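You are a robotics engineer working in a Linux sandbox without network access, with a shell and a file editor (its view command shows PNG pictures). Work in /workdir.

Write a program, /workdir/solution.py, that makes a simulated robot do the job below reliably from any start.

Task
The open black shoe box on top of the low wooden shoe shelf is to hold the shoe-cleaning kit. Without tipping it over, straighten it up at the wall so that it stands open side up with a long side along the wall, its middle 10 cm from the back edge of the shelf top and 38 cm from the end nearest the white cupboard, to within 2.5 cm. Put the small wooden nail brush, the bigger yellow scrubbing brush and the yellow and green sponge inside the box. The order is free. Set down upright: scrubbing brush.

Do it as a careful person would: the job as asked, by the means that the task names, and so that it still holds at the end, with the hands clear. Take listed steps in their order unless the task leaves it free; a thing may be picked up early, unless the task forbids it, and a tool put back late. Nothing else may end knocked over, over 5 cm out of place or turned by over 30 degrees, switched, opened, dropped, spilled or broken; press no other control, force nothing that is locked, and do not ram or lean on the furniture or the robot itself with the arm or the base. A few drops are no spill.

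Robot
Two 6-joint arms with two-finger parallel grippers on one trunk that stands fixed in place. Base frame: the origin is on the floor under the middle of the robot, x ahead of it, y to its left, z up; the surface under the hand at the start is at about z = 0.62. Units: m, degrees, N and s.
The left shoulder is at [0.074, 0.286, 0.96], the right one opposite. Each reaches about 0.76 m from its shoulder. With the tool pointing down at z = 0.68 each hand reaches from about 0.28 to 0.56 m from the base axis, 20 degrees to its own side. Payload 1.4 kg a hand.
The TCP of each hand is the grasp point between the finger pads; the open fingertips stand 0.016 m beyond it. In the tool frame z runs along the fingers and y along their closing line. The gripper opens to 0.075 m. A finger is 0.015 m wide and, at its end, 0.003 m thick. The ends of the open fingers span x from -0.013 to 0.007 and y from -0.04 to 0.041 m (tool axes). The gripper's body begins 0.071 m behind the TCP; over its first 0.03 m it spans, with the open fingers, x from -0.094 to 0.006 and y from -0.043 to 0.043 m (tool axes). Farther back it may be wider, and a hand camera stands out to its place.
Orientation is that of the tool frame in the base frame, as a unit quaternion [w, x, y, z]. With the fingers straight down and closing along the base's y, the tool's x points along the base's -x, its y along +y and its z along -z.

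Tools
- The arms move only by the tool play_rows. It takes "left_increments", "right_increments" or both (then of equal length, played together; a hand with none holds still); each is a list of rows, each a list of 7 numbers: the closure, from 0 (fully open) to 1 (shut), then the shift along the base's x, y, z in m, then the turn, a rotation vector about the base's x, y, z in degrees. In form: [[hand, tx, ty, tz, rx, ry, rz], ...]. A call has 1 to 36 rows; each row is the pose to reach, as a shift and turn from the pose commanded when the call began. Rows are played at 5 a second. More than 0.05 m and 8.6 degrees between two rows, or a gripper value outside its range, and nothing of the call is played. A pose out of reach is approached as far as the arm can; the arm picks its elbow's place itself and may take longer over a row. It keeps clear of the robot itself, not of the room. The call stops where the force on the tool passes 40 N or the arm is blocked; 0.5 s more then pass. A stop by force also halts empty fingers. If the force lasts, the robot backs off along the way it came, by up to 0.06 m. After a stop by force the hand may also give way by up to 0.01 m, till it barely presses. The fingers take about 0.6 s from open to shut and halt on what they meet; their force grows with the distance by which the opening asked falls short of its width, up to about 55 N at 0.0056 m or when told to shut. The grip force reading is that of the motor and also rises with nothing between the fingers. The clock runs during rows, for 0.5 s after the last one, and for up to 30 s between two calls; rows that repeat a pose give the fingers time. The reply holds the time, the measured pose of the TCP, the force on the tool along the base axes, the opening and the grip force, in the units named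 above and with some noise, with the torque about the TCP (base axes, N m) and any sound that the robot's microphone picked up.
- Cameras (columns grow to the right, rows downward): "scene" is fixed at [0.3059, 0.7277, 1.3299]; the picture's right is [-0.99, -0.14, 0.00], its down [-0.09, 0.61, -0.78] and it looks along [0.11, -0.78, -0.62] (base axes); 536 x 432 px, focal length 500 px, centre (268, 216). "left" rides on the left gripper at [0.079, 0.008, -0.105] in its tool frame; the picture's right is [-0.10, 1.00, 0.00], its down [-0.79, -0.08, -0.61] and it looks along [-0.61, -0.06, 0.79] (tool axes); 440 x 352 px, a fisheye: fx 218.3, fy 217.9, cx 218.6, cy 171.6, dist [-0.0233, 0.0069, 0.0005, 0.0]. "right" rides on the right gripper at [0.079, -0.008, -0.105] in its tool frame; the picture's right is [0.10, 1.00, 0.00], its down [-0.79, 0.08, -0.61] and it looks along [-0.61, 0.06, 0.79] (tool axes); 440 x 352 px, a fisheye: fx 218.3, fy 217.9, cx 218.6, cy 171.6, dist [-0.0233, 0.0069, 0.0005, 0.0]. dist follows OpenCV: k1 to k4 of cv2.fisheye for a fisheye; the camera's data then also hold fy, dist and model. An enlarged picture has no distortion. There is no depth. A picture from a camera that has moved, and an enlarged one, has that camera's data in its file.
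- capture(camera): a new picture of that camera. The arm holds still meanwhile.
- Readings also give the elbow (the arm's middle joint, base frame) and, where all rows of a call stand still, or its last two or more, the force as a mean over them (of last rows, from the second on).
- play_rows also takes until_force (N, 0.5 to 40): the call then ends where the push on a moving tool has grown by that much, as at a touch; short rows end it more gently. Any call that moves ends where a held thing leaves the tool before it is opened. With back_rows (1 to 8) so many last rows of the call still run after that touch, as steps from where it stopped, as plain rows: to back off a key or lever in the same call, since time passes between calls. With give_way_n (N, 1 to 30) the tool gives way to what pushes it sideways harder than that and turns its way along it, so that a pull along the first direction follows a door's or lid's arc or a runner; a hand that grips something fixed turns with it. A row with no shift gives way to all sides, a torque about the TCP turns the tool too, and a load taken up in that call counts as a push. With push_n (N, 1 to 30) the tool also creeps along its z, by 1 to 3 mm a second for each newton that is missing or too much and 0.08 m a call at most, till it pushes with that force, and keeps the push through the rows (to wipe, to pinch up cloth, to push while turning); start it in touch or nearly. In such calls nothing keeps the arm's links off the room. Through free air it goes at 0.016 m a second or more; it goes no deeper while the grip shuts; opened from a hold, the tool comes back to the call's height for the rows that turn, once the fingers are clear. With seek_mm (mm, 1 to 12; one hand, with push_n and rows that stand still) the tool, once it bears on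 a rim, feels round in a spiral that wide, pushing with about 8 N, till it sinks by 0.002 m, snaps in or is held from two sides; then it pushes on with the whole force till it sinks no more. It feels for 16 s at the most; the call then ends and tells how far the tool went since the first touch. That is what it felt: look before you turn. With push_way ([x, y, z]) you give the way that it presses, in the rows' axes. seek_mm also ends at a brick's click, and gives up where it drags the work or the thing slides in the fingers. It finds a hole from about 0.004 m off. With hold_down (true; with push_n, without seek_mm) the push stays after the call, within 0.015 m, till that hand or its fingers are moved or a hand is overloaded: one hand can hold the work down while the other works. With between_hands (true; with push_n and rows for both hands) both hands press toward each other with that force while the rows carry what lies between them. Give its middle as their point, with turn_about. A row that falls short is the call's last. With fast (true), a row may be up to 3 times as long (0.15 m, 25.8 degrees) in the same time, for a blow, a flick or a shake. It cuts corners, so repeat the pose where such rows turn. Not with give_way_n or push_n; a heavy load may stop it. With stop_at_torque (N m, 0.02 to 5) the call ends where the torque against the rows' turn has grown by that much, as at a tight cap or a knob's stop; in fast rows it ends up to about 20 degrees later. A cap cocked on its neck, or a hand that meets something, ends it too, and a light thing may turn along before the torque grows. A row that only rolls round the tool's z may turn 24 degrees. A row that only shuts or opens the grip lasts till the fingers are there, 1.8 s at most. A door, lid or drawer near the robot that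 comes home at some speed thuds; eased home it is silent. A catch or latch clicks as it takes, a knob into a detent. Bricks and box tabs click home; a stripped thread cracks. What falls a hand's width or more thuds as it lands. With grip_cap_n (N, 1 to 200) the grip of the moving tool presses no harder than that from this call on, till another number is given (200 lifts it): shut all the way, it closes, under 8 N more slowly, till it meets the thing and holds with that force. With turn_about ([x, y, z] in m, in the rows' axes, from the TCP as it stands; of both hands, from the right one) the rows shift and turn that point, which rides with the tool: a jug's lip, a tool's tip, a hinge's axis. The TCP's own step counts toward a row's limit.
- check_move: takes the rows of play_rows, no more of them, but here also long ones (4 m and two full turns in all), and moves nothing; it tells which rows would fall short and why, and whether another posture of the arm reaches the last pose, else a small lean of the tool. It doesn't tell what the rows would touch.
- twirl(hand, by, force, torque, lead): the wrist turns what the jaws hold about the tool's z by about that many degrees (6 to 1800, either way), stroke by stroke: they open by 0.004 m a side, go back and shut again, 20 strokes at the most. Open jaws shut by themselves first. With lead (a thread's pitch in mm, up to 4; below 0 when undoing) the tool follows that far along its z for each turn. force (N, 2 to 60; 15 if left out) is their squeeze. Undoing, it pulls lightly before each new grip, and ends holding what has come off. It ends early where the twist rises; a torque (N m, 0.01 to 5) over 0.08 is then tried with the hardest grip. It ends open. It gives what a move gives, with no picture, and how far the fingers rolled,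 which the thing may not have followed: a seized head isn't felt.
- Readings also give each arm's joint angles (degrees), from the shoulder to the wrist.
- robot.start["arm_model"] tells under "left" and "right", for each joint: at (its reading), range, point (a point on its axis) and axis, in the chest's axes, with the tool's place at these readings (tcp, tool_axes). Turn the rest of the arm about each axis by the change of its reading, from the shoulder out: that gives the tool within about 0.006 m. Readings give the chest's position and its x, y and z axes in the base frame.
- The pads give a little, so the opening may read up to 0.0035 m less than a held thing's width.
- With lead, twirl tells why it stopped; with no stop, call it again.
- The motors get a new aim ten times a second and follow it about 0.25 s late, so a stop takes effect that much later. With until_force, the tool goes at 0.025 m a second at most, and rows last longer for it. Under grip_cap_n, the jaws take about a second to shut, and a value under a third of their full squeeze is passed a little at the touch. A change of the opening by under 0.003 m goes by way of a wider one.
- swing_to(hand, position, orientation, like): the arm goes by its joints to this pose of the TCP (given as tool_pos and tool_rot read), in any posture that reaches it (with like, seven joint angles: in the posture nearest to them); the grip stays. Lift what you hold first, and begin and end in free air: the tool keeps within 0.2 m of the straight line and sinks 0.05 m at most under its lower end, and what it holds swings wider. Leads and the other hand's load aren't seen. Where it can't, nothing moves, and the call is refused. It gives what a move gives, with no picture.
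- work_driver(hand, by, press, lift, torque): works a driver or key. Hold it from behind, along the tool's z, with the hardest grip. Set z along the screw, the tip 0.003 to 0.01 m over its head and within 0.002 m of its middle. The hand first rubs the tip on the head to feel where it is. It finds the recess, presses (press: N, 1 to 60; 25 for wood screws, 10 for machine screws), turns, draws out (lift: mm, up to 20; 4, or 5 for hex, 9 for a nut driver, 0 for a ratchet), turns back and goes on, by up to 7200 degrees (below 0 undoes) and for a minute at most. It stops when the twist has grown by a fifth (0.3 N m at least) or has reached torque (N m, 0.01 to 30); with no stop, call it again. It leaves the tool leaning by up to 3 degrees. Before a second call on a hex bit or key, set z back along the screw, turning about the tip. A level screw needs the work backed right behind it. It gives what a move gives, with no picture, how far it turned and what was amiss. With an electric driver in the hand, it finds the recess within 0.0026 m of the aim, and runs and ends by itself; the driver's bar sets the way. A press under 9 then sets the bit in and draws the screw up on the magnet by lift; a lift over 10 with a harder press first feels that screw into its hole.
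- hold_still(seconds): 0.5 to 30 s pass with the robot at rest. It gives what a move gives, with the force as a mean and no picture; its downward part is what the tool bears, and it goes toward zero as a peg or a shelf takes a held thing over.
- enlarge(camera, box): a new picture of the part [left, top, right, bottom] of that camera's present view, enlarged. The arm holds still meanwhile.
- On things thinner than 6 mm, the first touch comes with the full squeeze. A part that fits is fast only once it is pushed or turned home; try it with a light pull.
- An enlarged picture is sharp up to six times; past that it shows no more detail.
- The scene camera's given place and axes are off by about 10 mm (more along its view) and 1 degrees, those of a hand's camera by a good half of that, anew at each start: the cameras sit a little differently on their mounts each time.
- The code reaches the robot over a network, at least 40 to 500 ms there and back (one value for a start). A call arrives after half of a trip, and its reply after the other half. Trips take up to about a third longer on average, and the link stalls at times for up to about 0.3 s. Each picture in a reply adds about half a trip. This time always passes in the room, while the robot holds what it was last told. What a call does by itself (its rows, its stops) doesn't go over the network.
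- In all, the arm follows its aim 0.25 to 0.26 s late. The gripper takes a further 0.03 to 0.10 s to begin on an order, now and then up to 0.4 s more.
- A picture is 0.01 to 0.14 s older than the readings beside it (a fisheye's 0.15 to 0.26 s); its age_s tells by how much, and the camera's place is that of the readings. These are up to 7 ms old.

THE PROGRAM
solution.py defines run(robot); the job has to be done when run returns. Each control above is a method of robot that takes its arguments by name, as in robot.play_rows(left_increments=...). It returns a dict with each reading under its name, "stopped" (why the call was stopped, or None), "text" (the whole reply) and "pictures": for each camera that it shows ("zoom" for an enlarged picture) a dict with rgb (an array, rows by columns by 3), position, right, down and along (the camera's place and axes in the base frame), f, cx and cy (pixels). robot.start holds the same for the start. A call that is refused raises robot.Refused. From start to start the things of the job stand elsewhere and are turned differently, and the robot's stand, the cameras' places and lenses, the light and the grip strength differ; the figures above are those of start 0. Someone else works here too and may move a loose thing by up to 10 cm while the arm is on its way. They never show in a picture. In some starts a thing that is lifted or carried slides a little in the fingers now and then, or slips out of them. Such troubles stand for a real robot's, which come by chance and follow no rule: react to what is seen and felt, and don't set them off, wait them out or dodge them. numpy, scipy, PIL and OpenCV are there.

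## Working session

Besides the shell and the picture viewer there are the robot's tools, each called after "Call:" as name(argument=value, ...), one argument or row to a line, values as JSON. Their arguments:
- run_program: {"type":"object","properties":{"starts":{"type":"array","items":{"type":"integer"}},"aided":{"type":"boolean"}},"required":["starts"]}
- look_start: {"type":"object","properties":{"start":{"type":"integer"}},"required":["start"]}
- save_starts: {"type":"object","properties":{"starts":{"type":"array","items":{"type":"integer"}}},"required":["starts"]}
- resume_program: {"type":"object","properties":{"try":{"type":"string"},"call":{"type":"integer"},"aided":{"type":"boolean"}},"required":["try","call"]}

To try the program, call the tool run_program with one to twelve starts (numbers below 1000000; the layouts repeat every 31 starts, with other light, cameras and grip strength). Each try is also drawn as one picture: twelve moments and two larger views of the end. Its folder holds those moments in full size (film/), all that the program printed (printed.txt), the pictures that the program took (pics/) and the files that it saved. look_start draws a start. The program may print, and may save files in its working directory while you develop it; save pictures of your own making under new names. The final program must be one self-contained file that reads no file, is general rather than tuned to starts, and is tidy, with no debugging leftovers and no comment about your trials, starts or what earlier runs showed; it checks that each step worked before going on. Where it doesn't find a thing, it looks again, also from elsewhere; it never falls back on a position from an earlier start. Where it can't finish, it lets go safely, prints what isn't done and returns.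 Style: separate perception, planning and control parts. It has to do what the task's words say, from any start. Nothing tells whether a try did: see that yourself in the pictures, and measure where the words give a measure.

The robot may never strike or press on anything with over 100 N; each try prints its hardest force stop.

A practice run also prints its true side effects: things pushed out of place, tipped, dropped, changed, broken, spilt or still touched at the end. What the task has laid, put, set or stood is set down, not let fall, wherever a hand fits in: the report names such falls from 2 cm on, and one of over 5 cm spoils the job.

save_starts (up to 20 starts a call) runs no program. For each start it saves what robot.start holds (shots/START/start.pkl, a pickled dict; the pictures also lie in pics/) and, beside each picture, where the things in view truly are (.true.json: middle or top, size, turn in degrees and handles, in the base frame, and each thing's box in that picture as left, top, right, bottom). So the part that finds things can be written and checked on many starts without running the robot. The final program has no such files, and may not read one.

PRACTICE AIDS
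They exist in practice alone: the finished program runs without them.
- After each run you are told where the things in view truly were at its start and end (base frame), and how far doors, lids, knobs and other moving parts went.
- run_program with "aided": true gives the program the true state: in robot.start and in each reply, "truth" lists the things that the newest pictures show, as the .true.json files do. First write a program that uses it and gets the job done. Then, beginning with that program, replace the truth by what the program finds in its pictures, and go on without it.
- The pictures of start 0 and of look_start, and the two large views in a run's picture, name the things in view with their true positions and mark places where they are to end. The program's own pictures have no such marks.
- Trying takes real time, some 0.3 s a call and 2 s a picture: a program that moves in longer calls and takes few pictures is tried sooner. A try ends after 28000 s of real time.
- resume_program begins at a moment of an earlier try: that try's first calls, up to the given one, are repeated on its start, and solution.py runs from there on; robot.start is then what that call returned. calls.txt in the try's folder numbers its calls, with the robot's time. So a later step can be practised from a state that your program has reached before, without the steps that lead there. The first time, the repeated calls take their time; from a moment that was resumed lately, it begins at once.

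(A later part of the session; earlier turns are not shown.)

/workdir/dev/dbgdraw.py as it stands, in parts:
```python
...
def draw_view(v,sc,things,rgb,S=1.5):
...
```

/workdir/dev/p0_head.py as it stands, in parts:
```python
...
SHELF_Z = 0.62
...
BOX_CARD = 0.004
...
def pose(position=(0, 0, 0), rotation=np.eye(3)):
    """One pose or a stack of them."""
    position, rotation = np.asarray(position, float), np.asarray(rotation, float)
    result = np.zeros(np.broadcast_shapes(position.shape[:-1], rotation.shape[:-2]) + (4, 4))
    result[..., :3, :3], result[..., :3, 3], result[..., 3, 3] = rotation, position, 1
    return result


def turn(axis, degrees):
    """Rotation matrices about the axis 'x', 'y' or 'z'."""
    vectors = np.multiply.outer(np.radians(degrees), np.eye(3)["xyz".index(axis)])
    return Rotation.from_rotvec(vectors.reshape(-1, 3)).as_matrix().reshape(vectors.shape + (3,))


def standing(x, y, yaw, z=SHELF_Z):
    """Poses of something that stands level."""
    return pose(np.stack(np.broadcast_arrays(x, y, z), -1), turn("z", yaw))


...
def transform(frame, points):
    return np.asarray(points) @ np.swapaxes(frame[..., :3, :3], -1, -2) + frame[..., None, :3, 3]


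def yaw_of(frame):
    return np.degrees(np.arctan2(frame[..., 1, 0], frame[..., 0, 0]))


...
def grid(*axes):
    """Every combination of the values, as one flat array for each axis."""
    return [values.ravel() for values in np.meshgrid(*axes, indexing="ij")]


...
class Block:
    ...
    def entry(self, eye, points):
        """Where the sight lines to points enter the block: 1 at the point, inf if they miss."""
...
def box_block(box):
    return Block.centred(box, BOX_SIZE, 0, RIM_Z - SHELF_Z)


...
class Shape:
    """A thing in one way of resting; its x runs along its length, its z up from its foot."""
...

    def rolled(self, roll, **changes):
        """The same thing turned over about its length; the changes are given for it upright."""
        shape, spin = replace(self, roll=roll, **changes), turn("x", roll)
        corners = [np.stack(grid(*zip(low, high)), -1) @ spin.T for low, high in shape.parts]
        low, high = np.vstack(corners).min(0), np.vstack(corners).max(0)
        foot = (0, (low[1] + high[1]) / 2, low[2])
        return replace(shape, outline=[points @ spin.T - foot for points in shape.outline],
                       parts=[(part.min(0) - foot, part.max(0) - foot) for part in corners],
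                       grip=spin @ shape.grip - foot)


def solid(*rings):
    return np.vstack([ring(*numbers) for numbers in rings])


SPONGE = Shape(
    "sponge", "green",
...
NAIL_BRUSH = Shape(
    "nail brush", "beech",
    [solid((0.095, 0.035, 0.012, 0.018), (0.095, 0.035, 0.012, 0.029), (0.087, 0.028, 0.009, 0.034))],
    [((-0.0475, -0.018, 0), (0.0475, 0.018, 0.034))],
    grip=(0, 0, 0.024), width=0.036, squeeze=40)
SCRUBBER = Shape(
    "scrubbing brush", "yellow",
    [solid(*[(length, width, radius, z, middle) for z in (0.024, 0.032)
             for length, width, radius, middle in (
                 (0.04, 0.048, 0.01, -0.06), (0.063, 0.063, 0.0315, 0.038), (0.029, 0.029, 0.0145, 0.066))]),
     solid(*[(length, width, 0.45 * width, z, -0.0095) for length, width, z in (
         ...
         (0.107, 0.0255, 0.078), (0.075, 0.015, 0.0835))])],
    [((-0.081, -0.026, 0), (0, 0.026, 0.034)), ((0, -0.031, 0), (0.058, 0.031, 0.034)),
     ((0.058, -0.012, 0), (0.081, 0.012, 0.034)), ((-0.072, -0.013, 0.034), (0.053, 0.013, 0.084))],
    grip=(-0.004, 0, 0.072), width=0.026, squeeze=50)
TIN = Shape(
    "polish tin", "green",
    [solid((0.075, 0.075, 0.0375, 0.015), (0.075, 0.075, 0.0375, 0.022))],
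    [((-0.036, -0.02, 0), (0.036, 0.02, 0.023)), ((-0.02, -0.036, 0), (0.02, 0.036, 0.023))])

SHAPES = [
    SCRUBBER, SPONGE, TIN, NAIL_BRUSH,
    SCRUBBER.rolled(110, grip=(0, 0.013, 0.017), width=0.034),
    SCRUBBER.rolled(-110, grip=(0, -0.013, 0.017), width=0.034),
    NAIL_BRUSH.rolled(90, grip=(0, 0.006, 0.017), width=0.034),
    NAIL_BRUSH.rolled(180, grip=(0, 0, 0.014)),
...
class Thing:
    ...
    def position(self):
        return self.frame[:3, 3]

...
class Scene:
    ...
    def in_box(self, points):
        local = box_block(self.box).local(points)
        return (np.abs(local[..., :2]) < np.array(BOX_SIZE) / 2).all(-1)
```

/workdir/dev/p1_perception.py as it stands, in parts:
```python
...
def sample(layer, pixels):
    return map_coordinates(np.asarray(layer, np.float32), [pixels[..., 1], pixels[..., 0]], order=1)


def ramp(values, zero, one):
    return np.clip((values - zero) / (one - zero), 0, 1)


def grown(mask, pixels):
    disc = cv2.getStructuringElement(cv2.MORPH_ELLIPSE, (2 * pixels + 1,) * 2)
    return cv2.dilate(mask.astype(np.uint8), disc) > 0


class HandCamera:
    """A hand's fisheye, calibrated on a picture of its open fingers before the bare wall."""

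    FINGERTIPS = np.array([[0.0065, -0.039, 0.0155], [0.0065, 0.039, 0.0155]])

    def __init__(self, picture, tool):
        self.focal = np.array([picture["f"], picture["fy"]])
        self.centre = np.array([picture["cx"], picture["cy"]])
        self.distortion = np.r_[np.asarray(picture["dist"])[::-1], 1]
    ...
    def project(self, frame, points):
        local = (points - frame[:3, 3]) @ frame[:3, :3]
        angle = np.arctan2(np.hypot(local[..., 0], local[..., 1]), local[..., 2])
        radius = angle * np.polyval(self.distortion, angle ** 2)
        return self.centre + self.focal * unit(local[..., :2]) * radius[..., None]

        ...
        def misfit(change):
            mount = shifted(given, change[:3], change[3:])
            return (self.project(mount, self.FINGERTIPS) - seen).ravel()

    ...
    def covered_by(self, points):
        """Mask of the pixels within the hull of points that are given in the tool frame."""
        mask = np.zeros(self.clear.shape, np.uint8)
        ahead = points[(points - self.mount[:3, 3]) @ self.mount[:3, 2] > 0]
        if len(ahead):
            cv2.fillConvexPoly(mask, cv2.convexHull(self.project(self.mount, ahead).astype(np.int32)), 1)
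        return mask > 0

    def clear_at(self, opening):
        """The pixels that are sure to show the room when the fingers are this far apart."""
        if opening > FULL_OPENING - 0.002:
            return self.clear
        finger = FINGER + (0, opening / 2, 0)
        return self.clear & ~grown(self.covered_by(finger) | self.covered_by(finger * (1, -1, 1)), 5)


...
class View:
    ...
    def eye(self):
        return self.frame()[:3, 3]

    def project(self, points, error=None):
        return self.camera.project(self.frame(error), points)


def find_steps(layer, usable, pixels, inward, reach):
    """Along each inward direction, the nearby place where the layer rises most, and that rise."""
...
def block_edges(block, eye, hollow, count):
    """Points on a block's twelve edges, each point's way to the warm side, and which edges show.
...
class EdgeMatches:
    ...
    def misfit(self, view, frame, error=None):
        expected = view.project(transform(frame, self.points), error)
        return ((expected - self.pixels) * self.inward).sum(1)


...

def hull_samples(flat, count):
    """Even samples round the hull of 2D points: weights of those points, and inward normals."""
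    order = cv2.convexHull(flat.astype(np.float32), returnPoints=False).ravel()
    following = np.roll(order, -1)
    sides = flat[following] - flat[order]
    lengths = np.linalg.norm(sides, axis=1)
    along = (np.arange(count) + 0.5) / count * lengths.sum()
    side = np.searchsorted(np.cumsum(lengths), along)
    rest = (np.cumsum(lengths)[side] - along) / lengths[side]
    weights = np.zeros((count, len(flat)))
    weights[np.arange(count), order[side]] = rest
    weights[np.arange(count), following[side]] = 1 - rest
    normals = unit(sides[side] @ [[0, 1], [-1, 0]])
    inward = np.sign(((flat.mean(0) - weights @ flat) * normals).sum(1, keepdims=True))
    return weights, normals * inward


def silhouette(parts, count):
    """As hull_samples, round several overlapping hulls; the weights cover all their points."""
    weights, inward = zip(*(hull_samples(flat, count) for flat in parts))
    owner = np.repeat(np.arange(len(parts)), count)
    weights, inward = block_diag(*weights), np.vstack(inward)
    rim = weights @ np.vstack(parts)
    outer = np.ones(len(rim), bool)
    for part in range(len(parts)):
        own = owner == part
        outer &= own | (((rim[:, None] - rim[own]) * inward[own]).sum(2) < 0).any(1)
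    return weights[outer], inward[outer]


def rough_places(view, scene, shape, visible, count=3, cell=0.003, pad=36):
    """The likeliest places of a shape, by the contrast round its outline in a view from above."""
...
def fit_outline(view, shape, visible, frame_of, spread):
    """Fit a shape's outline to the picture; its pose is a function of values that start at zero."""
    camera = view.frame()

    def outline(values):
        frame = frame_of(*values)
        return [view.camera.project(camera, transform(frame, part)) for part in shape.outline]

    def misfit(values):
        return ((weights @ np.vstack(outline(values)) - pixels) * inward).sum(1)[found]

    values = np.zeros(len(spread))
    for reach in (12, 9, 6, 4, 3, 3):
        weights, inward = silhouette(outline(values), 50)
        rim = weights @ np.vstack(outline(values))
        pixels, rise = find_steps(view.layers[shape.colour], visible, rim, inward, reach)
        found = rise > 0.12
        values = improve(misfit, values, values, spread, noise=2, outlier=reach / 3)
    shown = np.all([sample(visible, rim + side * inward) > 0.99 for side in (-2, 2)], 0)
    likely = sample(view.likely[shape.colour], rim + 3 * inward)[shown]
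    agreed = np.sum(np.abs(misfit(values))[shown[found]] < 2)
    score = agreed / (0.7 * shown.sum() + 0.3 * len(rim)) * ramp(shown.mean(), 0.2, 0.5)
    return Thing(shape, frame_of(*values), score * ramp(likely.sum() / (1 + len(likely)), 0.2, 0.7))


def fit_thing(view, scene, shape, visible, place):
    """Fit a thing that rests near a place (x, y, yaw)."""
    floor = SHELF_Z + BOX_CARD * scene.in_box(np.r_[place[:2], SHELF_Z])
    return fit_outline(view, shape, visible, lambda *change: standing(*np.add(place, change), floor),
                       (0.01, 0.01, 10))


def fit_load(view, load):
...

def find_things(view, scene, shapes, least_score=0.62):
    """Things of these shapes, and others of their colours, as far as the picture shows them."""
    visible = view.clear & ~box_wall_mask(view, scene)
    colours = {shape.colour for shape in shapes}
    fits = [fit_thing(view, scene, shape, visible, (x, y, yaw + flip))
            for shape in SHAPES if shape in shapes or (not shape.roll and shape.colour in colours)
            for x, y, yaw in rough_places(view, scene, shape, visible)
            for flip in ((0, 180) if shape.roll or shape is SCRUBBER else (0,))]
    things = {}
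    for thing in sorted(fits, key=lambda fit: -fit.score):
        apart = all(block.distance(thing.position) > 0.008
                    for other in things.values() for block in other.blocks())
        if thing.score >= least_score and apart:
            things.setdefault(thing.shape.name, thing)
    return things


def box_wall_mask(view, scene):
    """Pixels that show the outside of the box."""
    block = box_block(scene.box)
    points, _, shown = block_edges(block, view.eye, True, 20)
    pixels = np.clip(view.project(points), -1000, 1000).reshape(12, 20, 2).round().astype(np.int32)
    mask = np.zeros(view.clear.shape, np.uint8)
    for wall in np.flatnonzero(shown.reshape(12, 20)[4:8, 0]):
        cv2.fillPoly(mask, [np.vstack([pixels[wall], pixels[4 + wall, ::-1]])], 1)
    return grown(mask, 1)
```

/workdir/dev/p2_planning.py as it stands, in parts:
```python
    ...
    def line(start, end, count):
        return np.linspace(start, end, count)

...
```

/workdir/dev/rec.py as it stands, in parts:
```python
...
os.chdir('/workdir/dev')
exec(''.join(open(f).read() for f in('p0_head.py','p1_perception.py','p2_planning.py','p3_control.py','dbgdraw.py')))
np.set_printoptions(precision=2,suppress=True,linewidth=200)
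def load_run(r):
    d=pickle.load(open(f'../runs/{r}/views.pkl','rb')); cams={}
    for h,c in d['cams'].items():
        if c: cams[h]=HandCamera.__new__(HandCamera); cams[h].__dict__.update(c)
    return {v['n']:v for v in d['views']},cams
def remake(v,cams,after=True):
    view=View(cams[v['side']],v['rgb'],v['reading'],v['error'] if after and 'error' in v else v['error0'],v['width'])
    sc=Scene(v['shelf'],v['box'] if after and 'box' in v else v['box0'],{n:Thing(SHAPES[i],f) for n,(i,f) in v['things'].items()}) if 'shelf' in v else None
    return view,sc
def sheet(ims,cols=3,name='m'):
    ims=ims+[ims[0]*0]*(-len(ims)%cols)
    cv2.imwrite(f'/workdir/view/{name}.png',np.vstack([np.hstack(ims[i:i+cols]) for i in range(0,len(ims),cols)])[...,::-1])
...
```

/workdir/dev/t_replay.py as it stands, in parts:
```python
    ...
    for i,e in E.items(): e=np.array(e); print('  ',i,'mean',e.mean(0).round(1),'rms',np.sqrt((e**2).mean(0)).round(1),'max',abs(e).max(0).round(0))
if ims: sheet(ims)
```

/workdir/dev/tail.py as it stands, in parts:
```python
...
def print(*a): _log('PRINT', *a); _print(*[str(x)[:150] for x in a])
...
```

View /workdir/view/m.png

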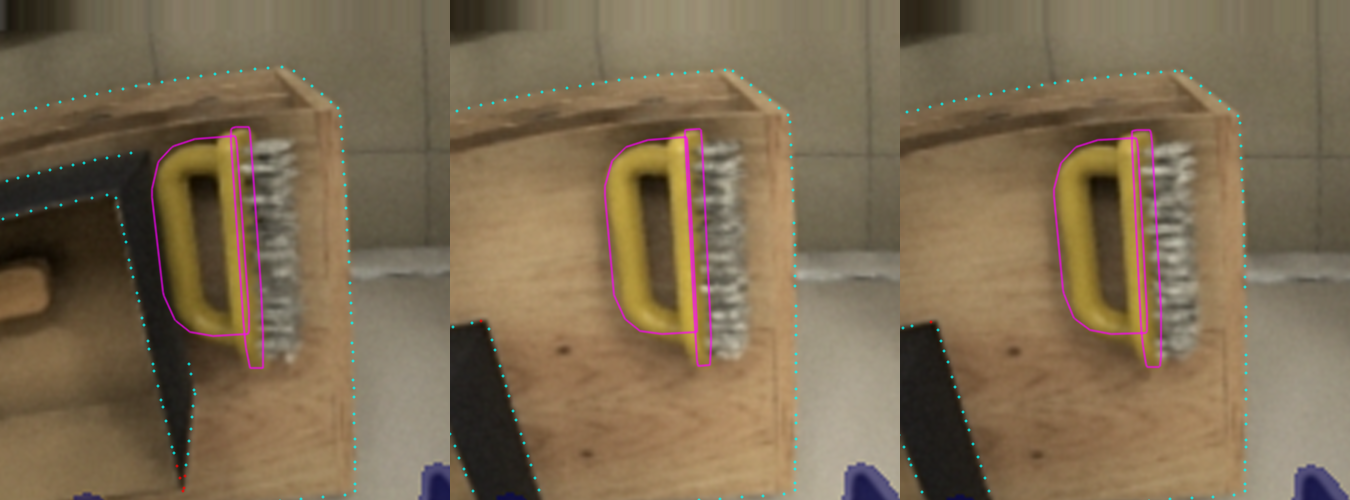

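```bash
cd /workdir/dev; cat > t_scrub.py <<'E'
exec(open('/workdir/dev/rec.py').read().split("if __name")[0])
from scipy.optimize import least_squares
D=[]
for d in sorted(glob.glob('../runs/009_*')+glob.glob('../runs/011_*')):
    V,c=load_run(d[8:]); k=0
    for n,v in V.items():
        T=v['truth'].get('scrubbing brush')
        if 'shelf' not in v: continue
        if '009_start14' in d and n>121:
            if n in (126,142,147,160,163):
                view,sc=remake(v,c); D.append([view,view.clear,True,np.array([.453,.246,-1.])])
            continue
        for i,f in v['found']:
            if i==0:
                view,sc=remake(v,c); vis=view.clear&~box_wall_mask(view,sc)
                if np.linalg.norm(view.eye-f[:3,3])<0.42 and fit_thing(view,sc,SCRUBBER,vis,(*f[:2,3],yaw_of(f))).score>0.6:
                    D.append([view,vis,False,np.r_[f[:2,3],yaw_of(f)],f[2,3]])
print(len(D))
P0=np.array([24,32, 48,10,-60, 63,38, 29,66,  131,-9.5,25.5, 131,-9.5, 124,-9.5, 107,-9.5,25.5, 75,-9.5,15,83.5, -5, 26.])
def outline(P):
    p=P/1000
    return [solid(*[(l,w,r,z,m) for z in p[:2] for l,w,r,m in((.04,p[2],p[3],p[4]),(p[5],p[5],p[5]/2,p[6]),(p[7],p[7],p[7]/2,p[8]))]),
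      solid(*[(l,w,.45*w,z,m) for l,m,w,z in((p[9],p[10],p[11],.032),(p[12],p[13],p[11],.055),(p[14],p[15],p[11],.069),(p[16],p[17],p[18],.078),(p[19],p[20],p[21],p[22]))])]
def frame(d,q,P):
    return pose((q[0],q[1],.62+P[-1]/1000),turn('z',q[2])@turn('y',P[-2])@turn('x',106))@pose((0,0,-.042)) if d[2] else standing(*q,d[4])
P=P0.copy()
for reach in (8,6,4,4,3,3,3):
    O=outline(P); dO=[outline(P+0.1*e) for e in np.eye(len(P))]
    H=np.eye(len(P))/4**2; g=(P-P0)/4**2; sc_=[]
    for d in D:
        view=d[0]; cam=view.frame()
        pr=lambda O,q,P:[view.camera.project(cam,transform(frame(d,q,P),o)) for o in O]
        W,inw=silhouette(pr(O,d[3],P),50); rim=W@np.vstack(pr(O,d[3],P))
        px,rise=find_steps(view.layers['yellow'],d[1],rim,inw,reach); ok=rise>.12
        mf=lambda O,q,P:((W@np.vstack(pr(O,q,P))-px)*inw).sum(1)[ok]
        r=mf(O,d[3],P); w=(6 if d[2] else 1)/(1+(r/(reach/3))**2)/25
        A=np.array([mf(o,d[3],P+.1*e)-r for o,e in zip(dO,np.eye(len(P)))]).T/.1
        S=np.array([1e-3,1e-3,1]); B=np.array([mf(O,d[3]+.1*S*e,P)-r for e in np.eye(3)]).T/.1
        Bi=np.linalg.inv((B.T*w)@B+1e-3*np.eye(3))@(B.T*w)
        A2=A-B@(Bi@A); r2=r-B@(Bi@r); H+=(A2.T*w)@A2; g+=(A2.T*w)@r2; d.append((Bi,A,r)); sc_.append((abs(r)<2).mean())
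    dP=-np.linalg.solve(H,g); P+=dP
    for d in D: Bi,A,r=d.pop(); d[3]=d[3]-S*(Bi@(r+A@dP))
    sc_=np.array(sc_); t=np.array([d[2] for d in D]); print(reach,sc_[t],sc_[~t].mean().round(2),sc_[~t].min().round(2))
print(P.round(1)); print([d[3]*(1000,1000,1) for d in D if d[2]])
ims=[]
for d in [d for d in D if d[2]][1:4]+[D[i] for i in np.argsort(sc_+t)[:3]]:
    pass
E
time python t_scrub.py
```

```text
54
8 [0.41 0.12 0.29 0.36 0.32] 0.89 0.59
6 [0.68 0.6  0.66 0.69 0.72] 0.92 0.69
4 [0.79 0.71 0.73 0.81 0.72] 0.93 0.67
4 [0.83 0.69 0.88 0.85 0.75] 0.91 0.59
3 [0.95 0.76 0.88 0.88 0.92] 0.9 0.57
3 [0.91 0.82 0.95 0.93 0.9 ] 0.89 0.67
3 [0.91 0.76 0.96 0.91 0.93] 0.88 0.63
[ 29.7  30.7  48.8  12.8 -63.7  63.6  39.3  29.4  67.2 133.4  -8.9  26.  138.2  -9.  127.9  -9.6 104.9  -9.6  25.1  74.8  -9.7  18.4  80.6  -6.6  21.3]
[array([455.48, 238.83,  -0.9 ]), array([454.03, 238.93,   0.15]), array([455.39, 238.48,  -0.3 ]), array([453.64, 239.44,  -0.8 ]), array([453.69, 239.16,  -0.6 ])]
real	0m6.244s
user	0m5.802s
sys	0m0.502s
```

```bash
cd /workdir/dev; python - <<'E'
s=open('t_scrub.py').read()
s=s.replace("H=np.eye(len(P))/4**2; g=(P-P0)/4**2;","pw=np.r_[4,4,np.ones(len(P)-3),100]/4**2; H=np.diag(pw); g=(P-P0)*pw;")
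s=s.replace("    pass","""    sh=replace(SCRUBBER,outline=outline(P)); F=frame(d,d[3],P); view=d[0]
    im=draw_view(view,view.sc,[Thing(sh,F)],view.rgb,2.5); p=view.project(transform(F,[(0,0,.042)]))[0]*2.5
    ims.append(cv2.getRectSubPix(im,(380,400),tuple(map(float,p))))
sheet(ims[1:],5)""").replace("view,sc=remake(v,c);","view,sc=remake(v,c); view.sc=sc; view.rgb=v['rgb'];")
open('t_scrub.py','w').write(s)
E
python t_scrub.py | tail -3
```

```text
3 [0.82 0.65 0.82 0.85 0.82] 0.88 0.61
[ 28.9  31.   48.7  12.6 -63.6  63.5  39.1  29.3  66.9 133.7  -8.4  25.8 136.7  -9.4 127.1  -9.8 104.7  -9.6  24.9  74.7  -9.6  19.   80.3  -5.6  25.9]
[array([454.27, 239.12,  -1.43]), array([454.17, 239.91,   0.36]), array([454.35, 238.75,  -0.43]), array([452.51, 239.57,  -1.02]), array([452.37, 239.41,  -1.16])]
```

View /workdir/view/m.png

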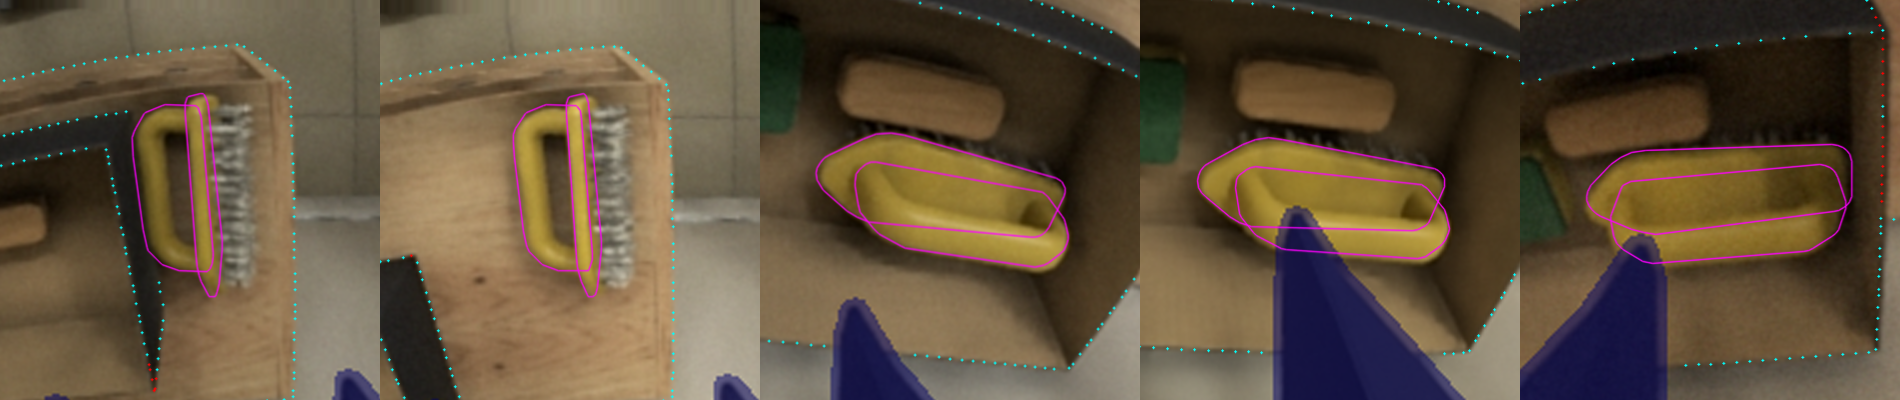

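```bash
cd /workdir/dev; cat > ed.py <<'E'
def sub(f,a,b):
    s=open(f).read(); assert s.count(a)==1,(f,a,s.count(a)); open(f,'w').write(s.replace(a,b))
def between(f,a,b,new):
    s=open(f).read(); i=s.index(a); j=s.index(b,i) if b else len(s); open(f,'w').write(s[:i]+new+s[j:])
P0,P1,P2,P3='p0_head.py','p1_perception.py','p2_planning.py','p3_control.py'
E
python - <<'E'
from ed import *
sub(P0,'''SPONGE = Shape(''','''def tube(width, thickness, *stations):
    """Points on a tube that runs through stations (x, z) in the middle plane."""
    around, up = np.radians(grid(np.arange(0, 360, 30), (-75, -45, -15, 15, 45, 75)))
    ball = np.c_[thickness * np.cos(around) * np.cos(up), width * np.sin(up),
                 thickness * np.sin(around) * np.cos(up)] / 2
    return np.vstack([ball + (x, 0, z) for x, z in stations])


SPONGE = Shape(''')
sub(P1,'''    weights, inward = zip(*(hull_samples(flat, count) for flat in parts))
    owner = np.repeat(np.arange(len(parts)), count)
''','''    sizes = np.array([np.linalg.norm(np.ptp(flat, axis=0)) for flat in parts])
    counts = np.maximum(count * sizes // sizes.max(), 12).astype(int)
    weights, inward = zip(*map(hull_samples, parts, counts))
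    owner = np.repeat(np.arange(len(parts)), counts)
''')
f='t_scrub.py'
between(f,"P0=np","def frame",'''P0=np.array([24,32, 48,10,-62, 63,38, 29,66,  26,21, -64,36, -65,60, -54,71, 30,71, 44,60, 47,36,  -5, 26.])
def outline(P):
    p=P/1000; st=p[11:23].reshape(6,2)
    return [solid(*[(l,w,r,z,m) for z in p[:2] for l,w,r,m in((.04,p[2],p[3],p[4]),(p[5],p[5],p[5]/2,p[6]),(p[7],p[7],p[7]/2,p[8]))]),
      tube(*p[9:11],*st[:3]),tube(*p[9:11],*st[2:4]),tube(*p[9:11],*st[3:])]
''')
E
python t_scrub.py | tail -6
```

```text
4 [0.82 0.78 0.8  0.85 0.81] 0.87 0.57
3 [0.88 0.84 0.93 0.92 0.89] 0.87 0.59
3 [0.88 0.83 0.89 0.91 0.91] 0.87 0.61
3 [0.9  0.81 0.9  0.91 0.94] 0.87 0.55
[ 28.6  31.1  48.6  12.8 -64.8  63.4  38.   28.6  66.1  27.4  23.3 -66.2  35.9 -66.7  59.2 -56.4  69.3  33.7  70.6  45.3  60.9  50.3  37.4  -4.8  25.9]
[array([455.37, 238.91,  -1.01]), array([455.14, 239.41,   0.18]), array([455.32, 238.43,  -0.32]), array([453.87, 238.62,  -0.69]), array([453.71, 238.57,  -0.58])]
```

View /workdir/view/m.png

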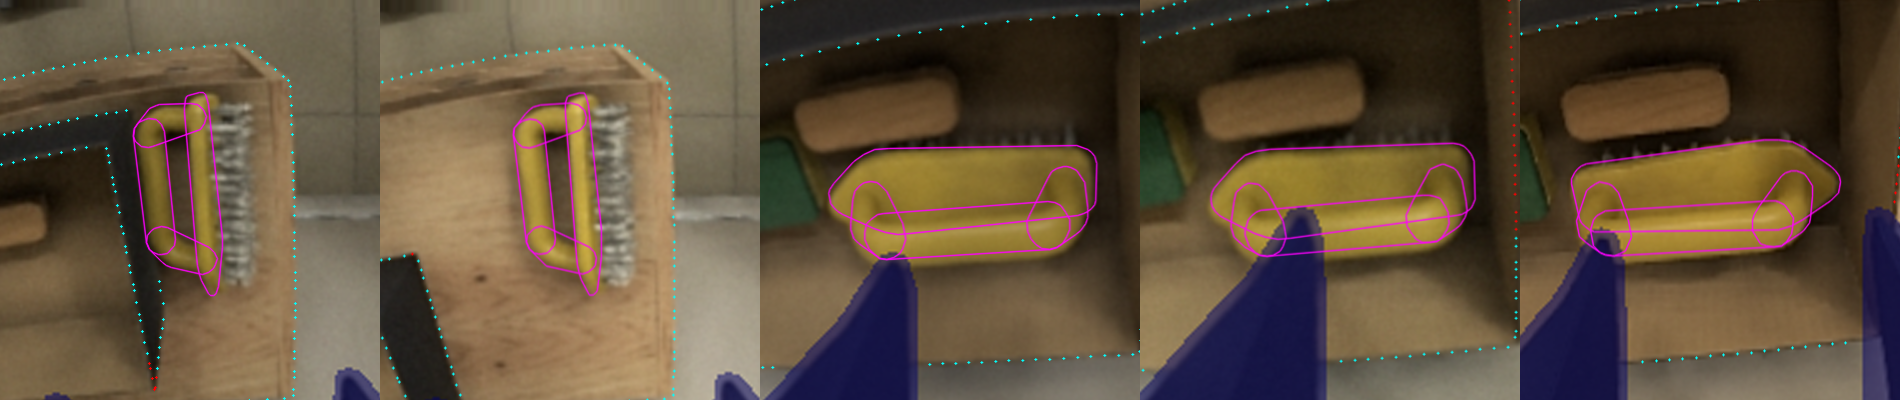

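```bash
cd /workdir/dev; python - <<'E'
from ed import *
between(P0,"    [solid(*[(length, width, radius, z, middle) for z","    [((-0.081",'''    [solid(*[(length, width, radius, z, middle) for z in (0.027, 0.0315)
             for length, width, radius, middle in (
                 (0.04, 0.0485, 0.012, -0.063), (0.063, 0.063, 0.0315, 0.038), (0.029, 0.029, 0.0145, 0.066))]),
     tube(0.0265, 0.023, (-0.065, 0.036), (-0.066, 0.06), (-0.055, 0.071)),
     tube(0.0265, 0.023, (-0.055, 0.071), (0.034, 0.0715)),
     tube(0.0265, 0.023, (0.034, 0.0715), (0.046, 0.061), (0.05, 0.037))],
''')
sub(P0,"((-0.072, -0.013, 0.034), (0.053, 0.013, 0.084))","((-0.075, -0.013, 0.034), (0.056, 0.013, 0.084))")
sub(P0,"def rolled(self, roll, **changes):","def rolled(self, roll, pitch=0, **changes):")
sub(P0,'''replace(self, roll=roll, **changes), turn("x", roll)''','''replace(self, roll=roll, **changes), turn("y", pitch) @ turn("x", roll)''')
sub(P0,"SCRUBBER.rolled(110, ","SCRUBBER.rolled(106, -4, ")
sub(P0,"SCRUBBER.rolled(-110, ","SCRUBBER.rolled(-106, -4, ")
sub(P1,"    agreed = np.sum(np.abs(misfit(values))[shown[found]] < 2)\n",'''    tolerance = max(2, 0.0025 * view.camera.focal[0] / np.linalg.norm((frame_of(*values) - camera)[:3, 3]))
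    agreed = np.sum(np.abs(misfit(values))[shown[found]] < tolerance)
''')
E
cat > t_sep.py <<'E'
exec(open('/workdir/dev/rec.py').read().split("if __name")[0])
sh=[s for s in SHAPES if s.name==SCRUBBER.name]
print(sh[1].grip,sh[1].height,[np.vstack(s.outline).min(0)*1000 for s in sh])
R=[]
for d in sorted(glob.glob('../runs/009_*')):
  V,c=load_run(d[8:])
  for n,v in V.items():
    tip='009_start14' in d and n>121
    if not (n in (126,138,142,144,147,160,163) if tip else any(i==0 for i,f in v['found'])): continue
    view,sc=remake(v,c); vis=view.clear&~box_wall_mask(view,sc)
    out=[max([fit_thing(view,sc,s,vis,(x,y,yaw+fl)) for x,y,yaw in rough_places(view,sc,s,vis) for fl in (0,180)],key=lambda t:t.score,default=Thing(s,pose(),0)) for s in sh]
    if tip: print(n,*['| %d %.2f (%.0f %.0f %.0f)'%(t.shape.roll,t.score,*(1000*t.position[:2]),yaw_of(t.frame)) for t in out])
    elif max(t.score for t in out)>.5: R.append([t.score for t in out])
R=np.array(R); print(np.sort(R[:,0])[:12],np.sort(R[:,1:].max(1))[-12:],np.sort(R[:,0]-R[:,1:].max(1))[:12])
E
time python t_sep.py
```

```text
[-0.    0.02  0.05] 0.07456723291542636 [array([-82.9 , -31.23,  24.89]), array([-83.1 , -42.46,   3.92]), array([-83.1 , -20.55,   3.92])]
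126 | 0 0.65 (454 229 -179) | 106 0.71 (453 242 -2) | -106 0.70 (436 243 176)
138 | 0 0.24 (427 232 -178) | 106 0.37 (454 247 -2) | -106 0.31 (443 247 -177)
142 | 0 0.47 (459 229 -178) | 106 0.60 (453 243 0) | -106 0.61 (440 244 178)
144 | 0 0.39 (453 235 -170) | 106 0.24 (453 242 -6) | -106 0.00 (0 0 0)
147 | 0 0.64 (459 228 -4) | 106 0.70 (453 241 -1) | -106 0.64 (436 242 177)
160 | 0 0.68 (457 229 -3) | 106 0.84 (451 242 -1) | -106 0.78 (436 242 178)
163 | 0 0.68 (458 229 -2) | 106 0.76 (451 242 -2) | -106 0.78 (437 242 178)
[0.33 0.39 0.4  0.62 0.64 0.65 0.66 0.66 0.67 0.7  0.72 0.72] [0.59 0.6  0.61 0.62 0.63 0.64 0.67 0.68 0.7  0.77 0.84 0.86] [-0.46 -0.45 -0.44  0.06  0.06  0.07  0.08  0.09  0.12  0.13  0.13  0.13]
real	1m12.042s
user	1m11.686s
sys	0m0.247s
```

```bash
cd /workdir/dev; python - <<'E'
from ed import *
sub(P0,"foot = (0, (low[1] + high[1]) / 2, low[2])","foot = (0, (low[1] + high[1]) / 2, low[2] + sunk)")
sub(P0,"def rolled(self, roll, pitch=0, **changes):","def rolled(self, roll, pitch=0, sunk=0, **changes):")
sub(P0,'''the changes are given for it upright."""''','''the changes are given for it upright.

        Where it lies on rounded edges, the corners of its cuboids are sunk into the floor.
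        """''')
sub(P0,"rolled(106, -4, ","rolled(106, pitch=-5, sunk=0.006, ")
sub(P0,"rolled(-106, -4, ","rolled(-106, pitch=-5, sunk=0.006, ")
between(P1,"    likely = sample(view.likely[shape.colour], rim + 3","def fit_thing",'''    tolerance = max(2, 0.0025 * view.camera.focal[0] / np.linalg.norm((frame_of(*values) - camera)[:3, 3]))
    agreed = np.sum(np.abs(misfit(values))[shown[found]] < tolerance)
    score = agreed / (0.7 * shown.sum() + 0.3 * len(rim)) * ramp(shown.mean(), 0.2, 0.5)
    inside = visible & ~grown(~filled(visible.shape, outline(values)), 2)
    coloured = view.likely[shape.colour][inside].sum() / max(inside.sum(), 1)
    fit_outline.c = coloured
    return Thing(shape, frame_of(*values), score * ramp(coloured, *COLOURED_SHARE[shape.colour]))


''')
sub(P1,'''class HandCamera:''','''def filled(size, parts):
    """Mask of the hulls round several sets of pixels."""
    mask = np.zeros(size, np.uint8)
    for pixels in filter(len, parts):
        cv2.fillConvexPoly(mask, cv2.convexHull(pixels.round().astype(np.int32)), 1)
    return mask > 0


class HandCamera:''')
between(P1,"        mask = np.zeros(self.clear.shape, np.uint8)\n        ahead","    def clear_at",'''        ahead = points[(points - self.mount[:3, 3]) @ self.mount[:3, 2] > 0]
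        return filled(self.clear.shape, [self.project(self.mount, ahead)])

''')
sub(P1,"def hull_samples(flat, count):",'''COLOURED_SHARE = {"green": (0.3, 0.8), "yellow": (0.6, 0.96), "beech": (0.2, 0.7)}     # too little, enough


def hull_samples(flat, count):''')
sub(P1,"    return Thing(shape, frame_of(*values), score * ramp(coloured, *COLOURED_SHARE[shape.colour]))","    return Thing(shape, frame_of(*values), score * ramp(coloured, *COLOURED_SHARE[shape.colour]))")
sub(P1,"    fit_outline.c = coloured\n","")
sub('t_sep.py',"R.append([t.score for t in out])","""
        R.append([t.score for t in out])
        if out[0].score<.62 and len(ims)<3: print(d,n,R[-1]); ims.append(draw_view(view,sc,[max(out,key=lambda t:t.score)],v['rgb'],1.2))""")
sub('t_sep.py',"R=[]","R=[];ims=[]")
open('t_sep.py','a').write("if ims: sheet(ims)\n")
E
time python t_sep.py
```

```text
[-0.    0.02  0.04] 0.07079171289094308 [array([-82.9 , -31.23,  24.89]), array([-83.09, -42.46,  -2.05]), array([-83.09, -20.55,  -2.05])]
126 | 0 0.27 (459 229 -6) | 106 0.74 (454 241 -2) | -106 0.60 (437 242 176)
138 | 0 0.00 (464 233 1) | 106 0.00 (455 249 -2) | -106 0.00 (458 269 3)
142 | 0 0.18 (462 228 -4) | 106 0.57 (453 242 -1) | -106 0.50 (441 243 178)
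144 | 0 0.00 (457 244 8) | 106 0.00 (453 250 -1) | -106 0.00 (0 0 0)
147 | 0 0.24 (459 228 -4) | 106 0.71 (454 241 -1) | -106 0.64 (439 242 177)
160 | 0 0.23 (457 229 -3) | 106 0.88 (452 241 -0) | -106 0.79 (437 242 178)
163 | 0 0.24 (458 229 -2) | 106 0.77 (452 242 -1) | -106 0.68 (439 242 178)
../runs/009_start17 125 [np.float64(0.6185567010309279), np.float64(0.4742268041237113), np.float64(0.5508474576271187)]
[0.62 0.64 0.65 0.66 0.66 0.67 0.7  0.72 0.72 0.72 0.73 0.75] [0.55 0.55 0.55 0.56 0.6  0.61 0.62 0.63 0.63 0.7  0.7  0.71] [0.05 0.07 0.1  0.11 0.11 0.11 0.12 0.12 0.12 0.12 0.13 0.15]
real	1m14.975s
user	1m14.895s
sys	0m0.223s
```

View /workdir/view/m.png

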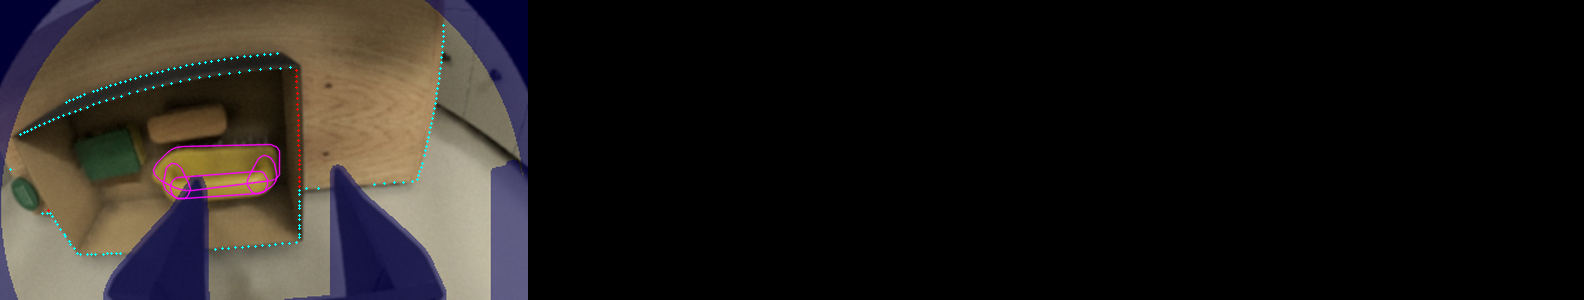

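```bash
cd /workdir/dev; cat > /tmp/a.py <<'E'
exec(open('/workdir/dev/rec.py').read().split("if __name")[0])
ims=[]
for r,n,s in (('009_start17',125,0),('009_start14',126,4)):
    V,c=load_run(r); v=V[n]; view,sc=remake(v,c); vis=view.clear&~box_wall_mask(view,sc); s=SHAPES[s]
    t=max([fit_thing(view,sc,s,vis,(x,y,yaw+fl)) for x,y,yaw in rough_places(view,sc,s,vis) for fl in (0,180)],key=lambda t:t.score)
    O=[view.project(transform(t.frame,p)) for p in s.outline]; W,inw=silhouette(O,50); rim=W@np.vstack(O)
    px,rise=find_steps(view.layers['yellow'],vis,rim,inw,3); S=3.5
    for base in (np.clip(v['rgb']*1.4,0,255),np.repeat(255*view.layers['yellow'][...,None],3,2)):
        im=cv2.resize(base.astype(np.uint8),None,fx=S,fy=S,interpolation=cv2.INTER_CUBIC)
        for a,b,q in zip(rim,px,rise):
            cv2.circle(im,tuple(((a+.5)*S).astype(int)),2,(255,0,255) if q>.12 else (0,0,255),-1); cv2.line(im,tuple(((a+.5)*S).astype(int)),tuple(((b+.5)*S).astype(int)),(255,0,0))
        ims.append(cv2.getRectSubPix(im,(430,380),tuple(map(float,rim.mean(0)*S))))
sheet(ims,4)
E
python /tmp/a.py
```

```text
(no output)
```

View /workdir/view/m.png

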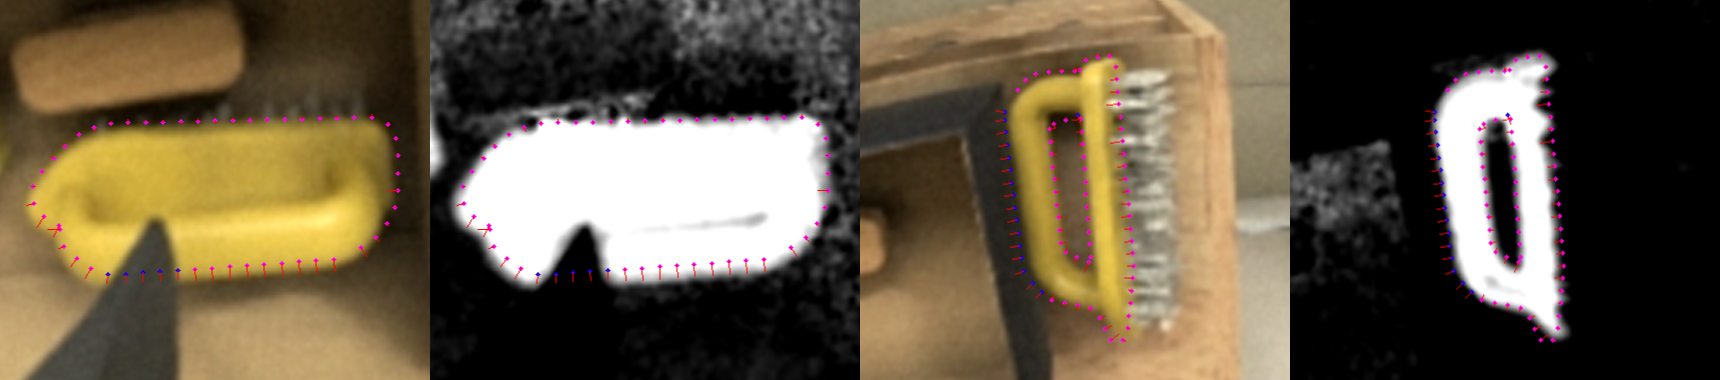

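```bash
cd /workdir/dev; python - <<'E'
from ed import *
sub(P0,"for z in (0.027, 0.0315)","for z in (0.0255, 0.032)")
sub(P0,"(-0.066, 0.06), (-0.055, 0.071))","(-0.066, 0.06), (-0.055, 0.072))")
sub(P0,"(-0.055, 0.071), (0.034, 0.0715))","(-0.055, 0.072), (0.034, 0.072))")
sub(P0,"(0.034, 0.0715), (0.046","(0.034, 0.072), (0.046")
sub(P1,'''COLOURED_SHARE = {"green": (0.3, 0.8), "yellow": (0.6, 0.96), "beech": (0.2, 0.7)}     # too little, enough


''','')
between(P1,"    shown = np.all([sample(visible, rim + side","def fit_thing",'''    shown = np.all([sample(visible, rim + side * inward) > 0.99 for side in (-2, 2)], 0)
    likely = view.likely[shape.colour]
    if shape.colour == "yellow":    # stands out so well that its area can be compared
        body = filled(visible.shape, outline(values))
        around = visible & grown(body, 12)
        score = ramp(np.sum(around & body & likely) / (1 + np.sum(around & (body | likely))), 0.5, 0.92)
    else:
        agreed = np.sum(np.abs(misfit(values))[shown[found]] < 2)
        coloured = sample(likely, rim + 3 * inward)[shown].sum() / (1 + shown.sum())
        score = agreed / (0.7 * shown.sum() + 0.3 * len(rim)) * ramp(coloured, 0.2, 0.7)
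    return Thing(shape, frame_of(*values), score * ramp(shown.mean(), 0.2, 0.5))


''')
E
time python t_sep.py
```

```text
[-0.    0.02  0.04] 0.07079171289094308 [array([-82.9 , -31.23,  24.89]), array([-83.13, -42.94,  -2.18]), array([-83.13, -21.99,  -2.18])]
126 | 0 0.48 (459 229 -5) | 106 0.72 (453 242 -2) | -106 0.63 (437 243 177)
138 | 0 0.00 (464 233 1) | 106 0.00 (456 248 -2) | -106 0.00 (458 274 8)
142 | 0 0.42 (463 228 -4) | 106 0.73 (453 243 0) | -106 0.70 (440 243 177)
144 | 0 0.00 (458 244 7) | 106 0.00 (454 248 -1) | -106 0.00 (0 0 0)
147 | 0 0.43 (459 228 -4) | 106 0.75 (454 241 -1) | -106 0.66 (442 242 177)
160 | 0 0.35 (457 229 -3) | 106 0.69 (452 242 -1) | -106 0.60 (436 242 177)
163 | 0 0.36 (458 229 -2) | 106 0.63 (451 242 -3) | -106 0.59 (436 243 177)
[0.91 0.96 0.97 0.97 0.97 0.97 0.97 0.98 0.98 0.99 0.99 0.99] [0.67 0.68 0.68 0.72 0.73 0.74 0.74 0.76 0.79 0.82 0.82 0.82] [0.18 0.18 0.18 0.19 0.2  0.24 0.26 0.26 0.27 0.31 0.31 0.31]
real	0m59.907s
user	0m59.928s
sys	0m0.136s
```

```bash
cd /workdir/dev; python - <<'E'
from ed import *
between(P0,"SCRUBBER = Shape(","    [((-0.081",'''STOCK_UNDERSIDE, STOCK_TOP = (
    solid((0.04, 0.0485, 0.012, z, -0.063), (0.063, 0.063, 0.0315, z, 0.038), (0.029, 0.029, 0.0145, z, 0.066))
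    for z in (0.0255, 0.032))
HANDLE = [tube(0.0265, 0.023, *stations) for stations in (
    [(-0.065, 0.036), (-0.066, 0.06), (-0.055, 0.072)], [(-0.055, 0.072), (0.034, 0.072)],
    [(0.034, 0.072), (0.046, 0.061), (0.05, 0.037)])]
SCRUBBER = Shape(
    "scrubbing brush", "yellow",
    [np.vstack([STOCK_TOP, STOCK_UNDERSIDE])] + HANDLE,
''')
between(P0,"SHAPES = [","    NAIL_BRUSH.rolled(90",'''LYING_SCRUBBERS = [         # the bristles hide all of the underside but its upper edge
    SCRUBBER.rolled(106 * side, pitch=-5, sunk=0.006, grip=(0, 0.016 * side, 0.017), width=0.034,
                    outline=[np.vstack([STOCK_TOP, STOCK_UNDERSIDE[STOCK_UNDERSIDE[:, 1] * side > 0]])] + HANDLE)
    for side in (1, -1)]

SHAPES = [
    SCRUBBER, SPONGE, TIN, NAIL_BRUSH, *LYING_SCRUBBERS,
''')
sub(P0,"\n\nLYING_SCRUBBERS = [","\nLYING_SCRUBBERS = [")
between(P1,"def fit_thing(","def find_things",'''def fit_thing(view, scene, shape, place):
    """Fit a thing that rests near a place (x, y, yaw)."""
    inside = scene.in_box(np.r_[place[:2], SHELF_Z])
    walls, opening = box_masks(view, scene)
    outline = transform(standing(*place), np.vstack(shape.outline))
    behind = not inside and (box_block(scene.box).entry(view.eye, outline) < 1).any()
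    return fit_outline(view, shape, view.clear & ~walls & ~(opening & behind),
                       lambda *change: standing(*np.add(place, change), SHELF_Z + BOX_CARD * inside),
                       (0.01, 0.01, 10))


''')
sub(P1,"    visible = view.clear & ~box_wall_mask(view, scene)\n","    visible = view.clear & ~box_masks(view, scene)[0]\n")
sub(P1,"fit_thing(view, scene, shape, visible, (x, y, yaw + flip))","fit_thing(view, scene, shape, (x, y, yaw + flip))")
between(P1,"def box_wall_mask",None,'''def box_masks(view, scene):
    """The pixels that show the outside of the box, and those that show its inside."""
    points, _, shown = block_edges(box_block(scene.box), view.eye, True, 20)
    pixels = np.clip(view.project(points), -1000, 1000).reshape(12, 20, 2).round().astype(np.int32)
    walls, opening = np.zeros((2,) + view.clear.shape, np.uint8)
    for wall in np.flatnonzero(shown.reshape(12, 20)[4:8, 0]):
        cv2.fillPoly(walls, [np.vstack([pixels[wall], pixels[4 + wall, ::-1]])], 1)
    cv2.fillPoly(opening, [np.vstack(pixels[:4])], 1)
    return grown(walls, 1), grown(opening, 1)


''')
s=open('t_sep.py').read().replace('box_wall_mask(view,sc)','box_masks(view,sc)[0]').replace('sc,s,vis,(x','sc,s,(x'); open('t_sep.py','w').write(s)
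E
time python t_sep.py; nproc
```

```text
[-0.    0.02  0.05] 0.07079171289094308 [array([-82.9 , -31.23,  24.89]), array([-83.13, -42.94,  -2.18]), array([-83.13, -15.74,  -2.18])]
126 | 0 0.48 (459 229 -5) | 106 0.92 (454 242 -2) | -106 0.81 (437 243 178)
138 | 0 0.33 (461 232 1) | 106 0.73 (455 248 -2) | -106 0.73 (451 248 -176)
142 | 0 0.42 (463 228 -4) | 106 0.92 (454 243 -0) | -106 0.86 (439 243 178)
144 | 0 0.13 (459 234 -0) | 106 0.34 (453 248 -1) | -106 0.07 (457 230 -3)
147 | 0 0.43 (459 228 -4) | 106 0.92 (454 242 -0) | -106 0.79 (443 242 180)
160 | 0 0.35 (457 229 -3) | 106 0.86 (452 243 -1) | -106 0.77 (439 243 179)
163 | 0 0.36 (458 229 -2) | 106 0.84 (452 242 -1) | -106 0.74 (439 243 179)
[0.91 0.96 0.96 0.96 0.97 0.98 0.98 0.98 0.98 0.98 0.99 0.99] [0.59 0.59 0.61 0.61 0.61 0.62 0.62 0.64 0.66 0.67 0.7  0.7 ] [0.3  0.3  0.3  0.31 0.34 0.36 0.38 0.38 0.39 0.39 0.39 0.4 ]
2
real	1m8.178s
user	1m8.063s
sys	0m0.292s
```

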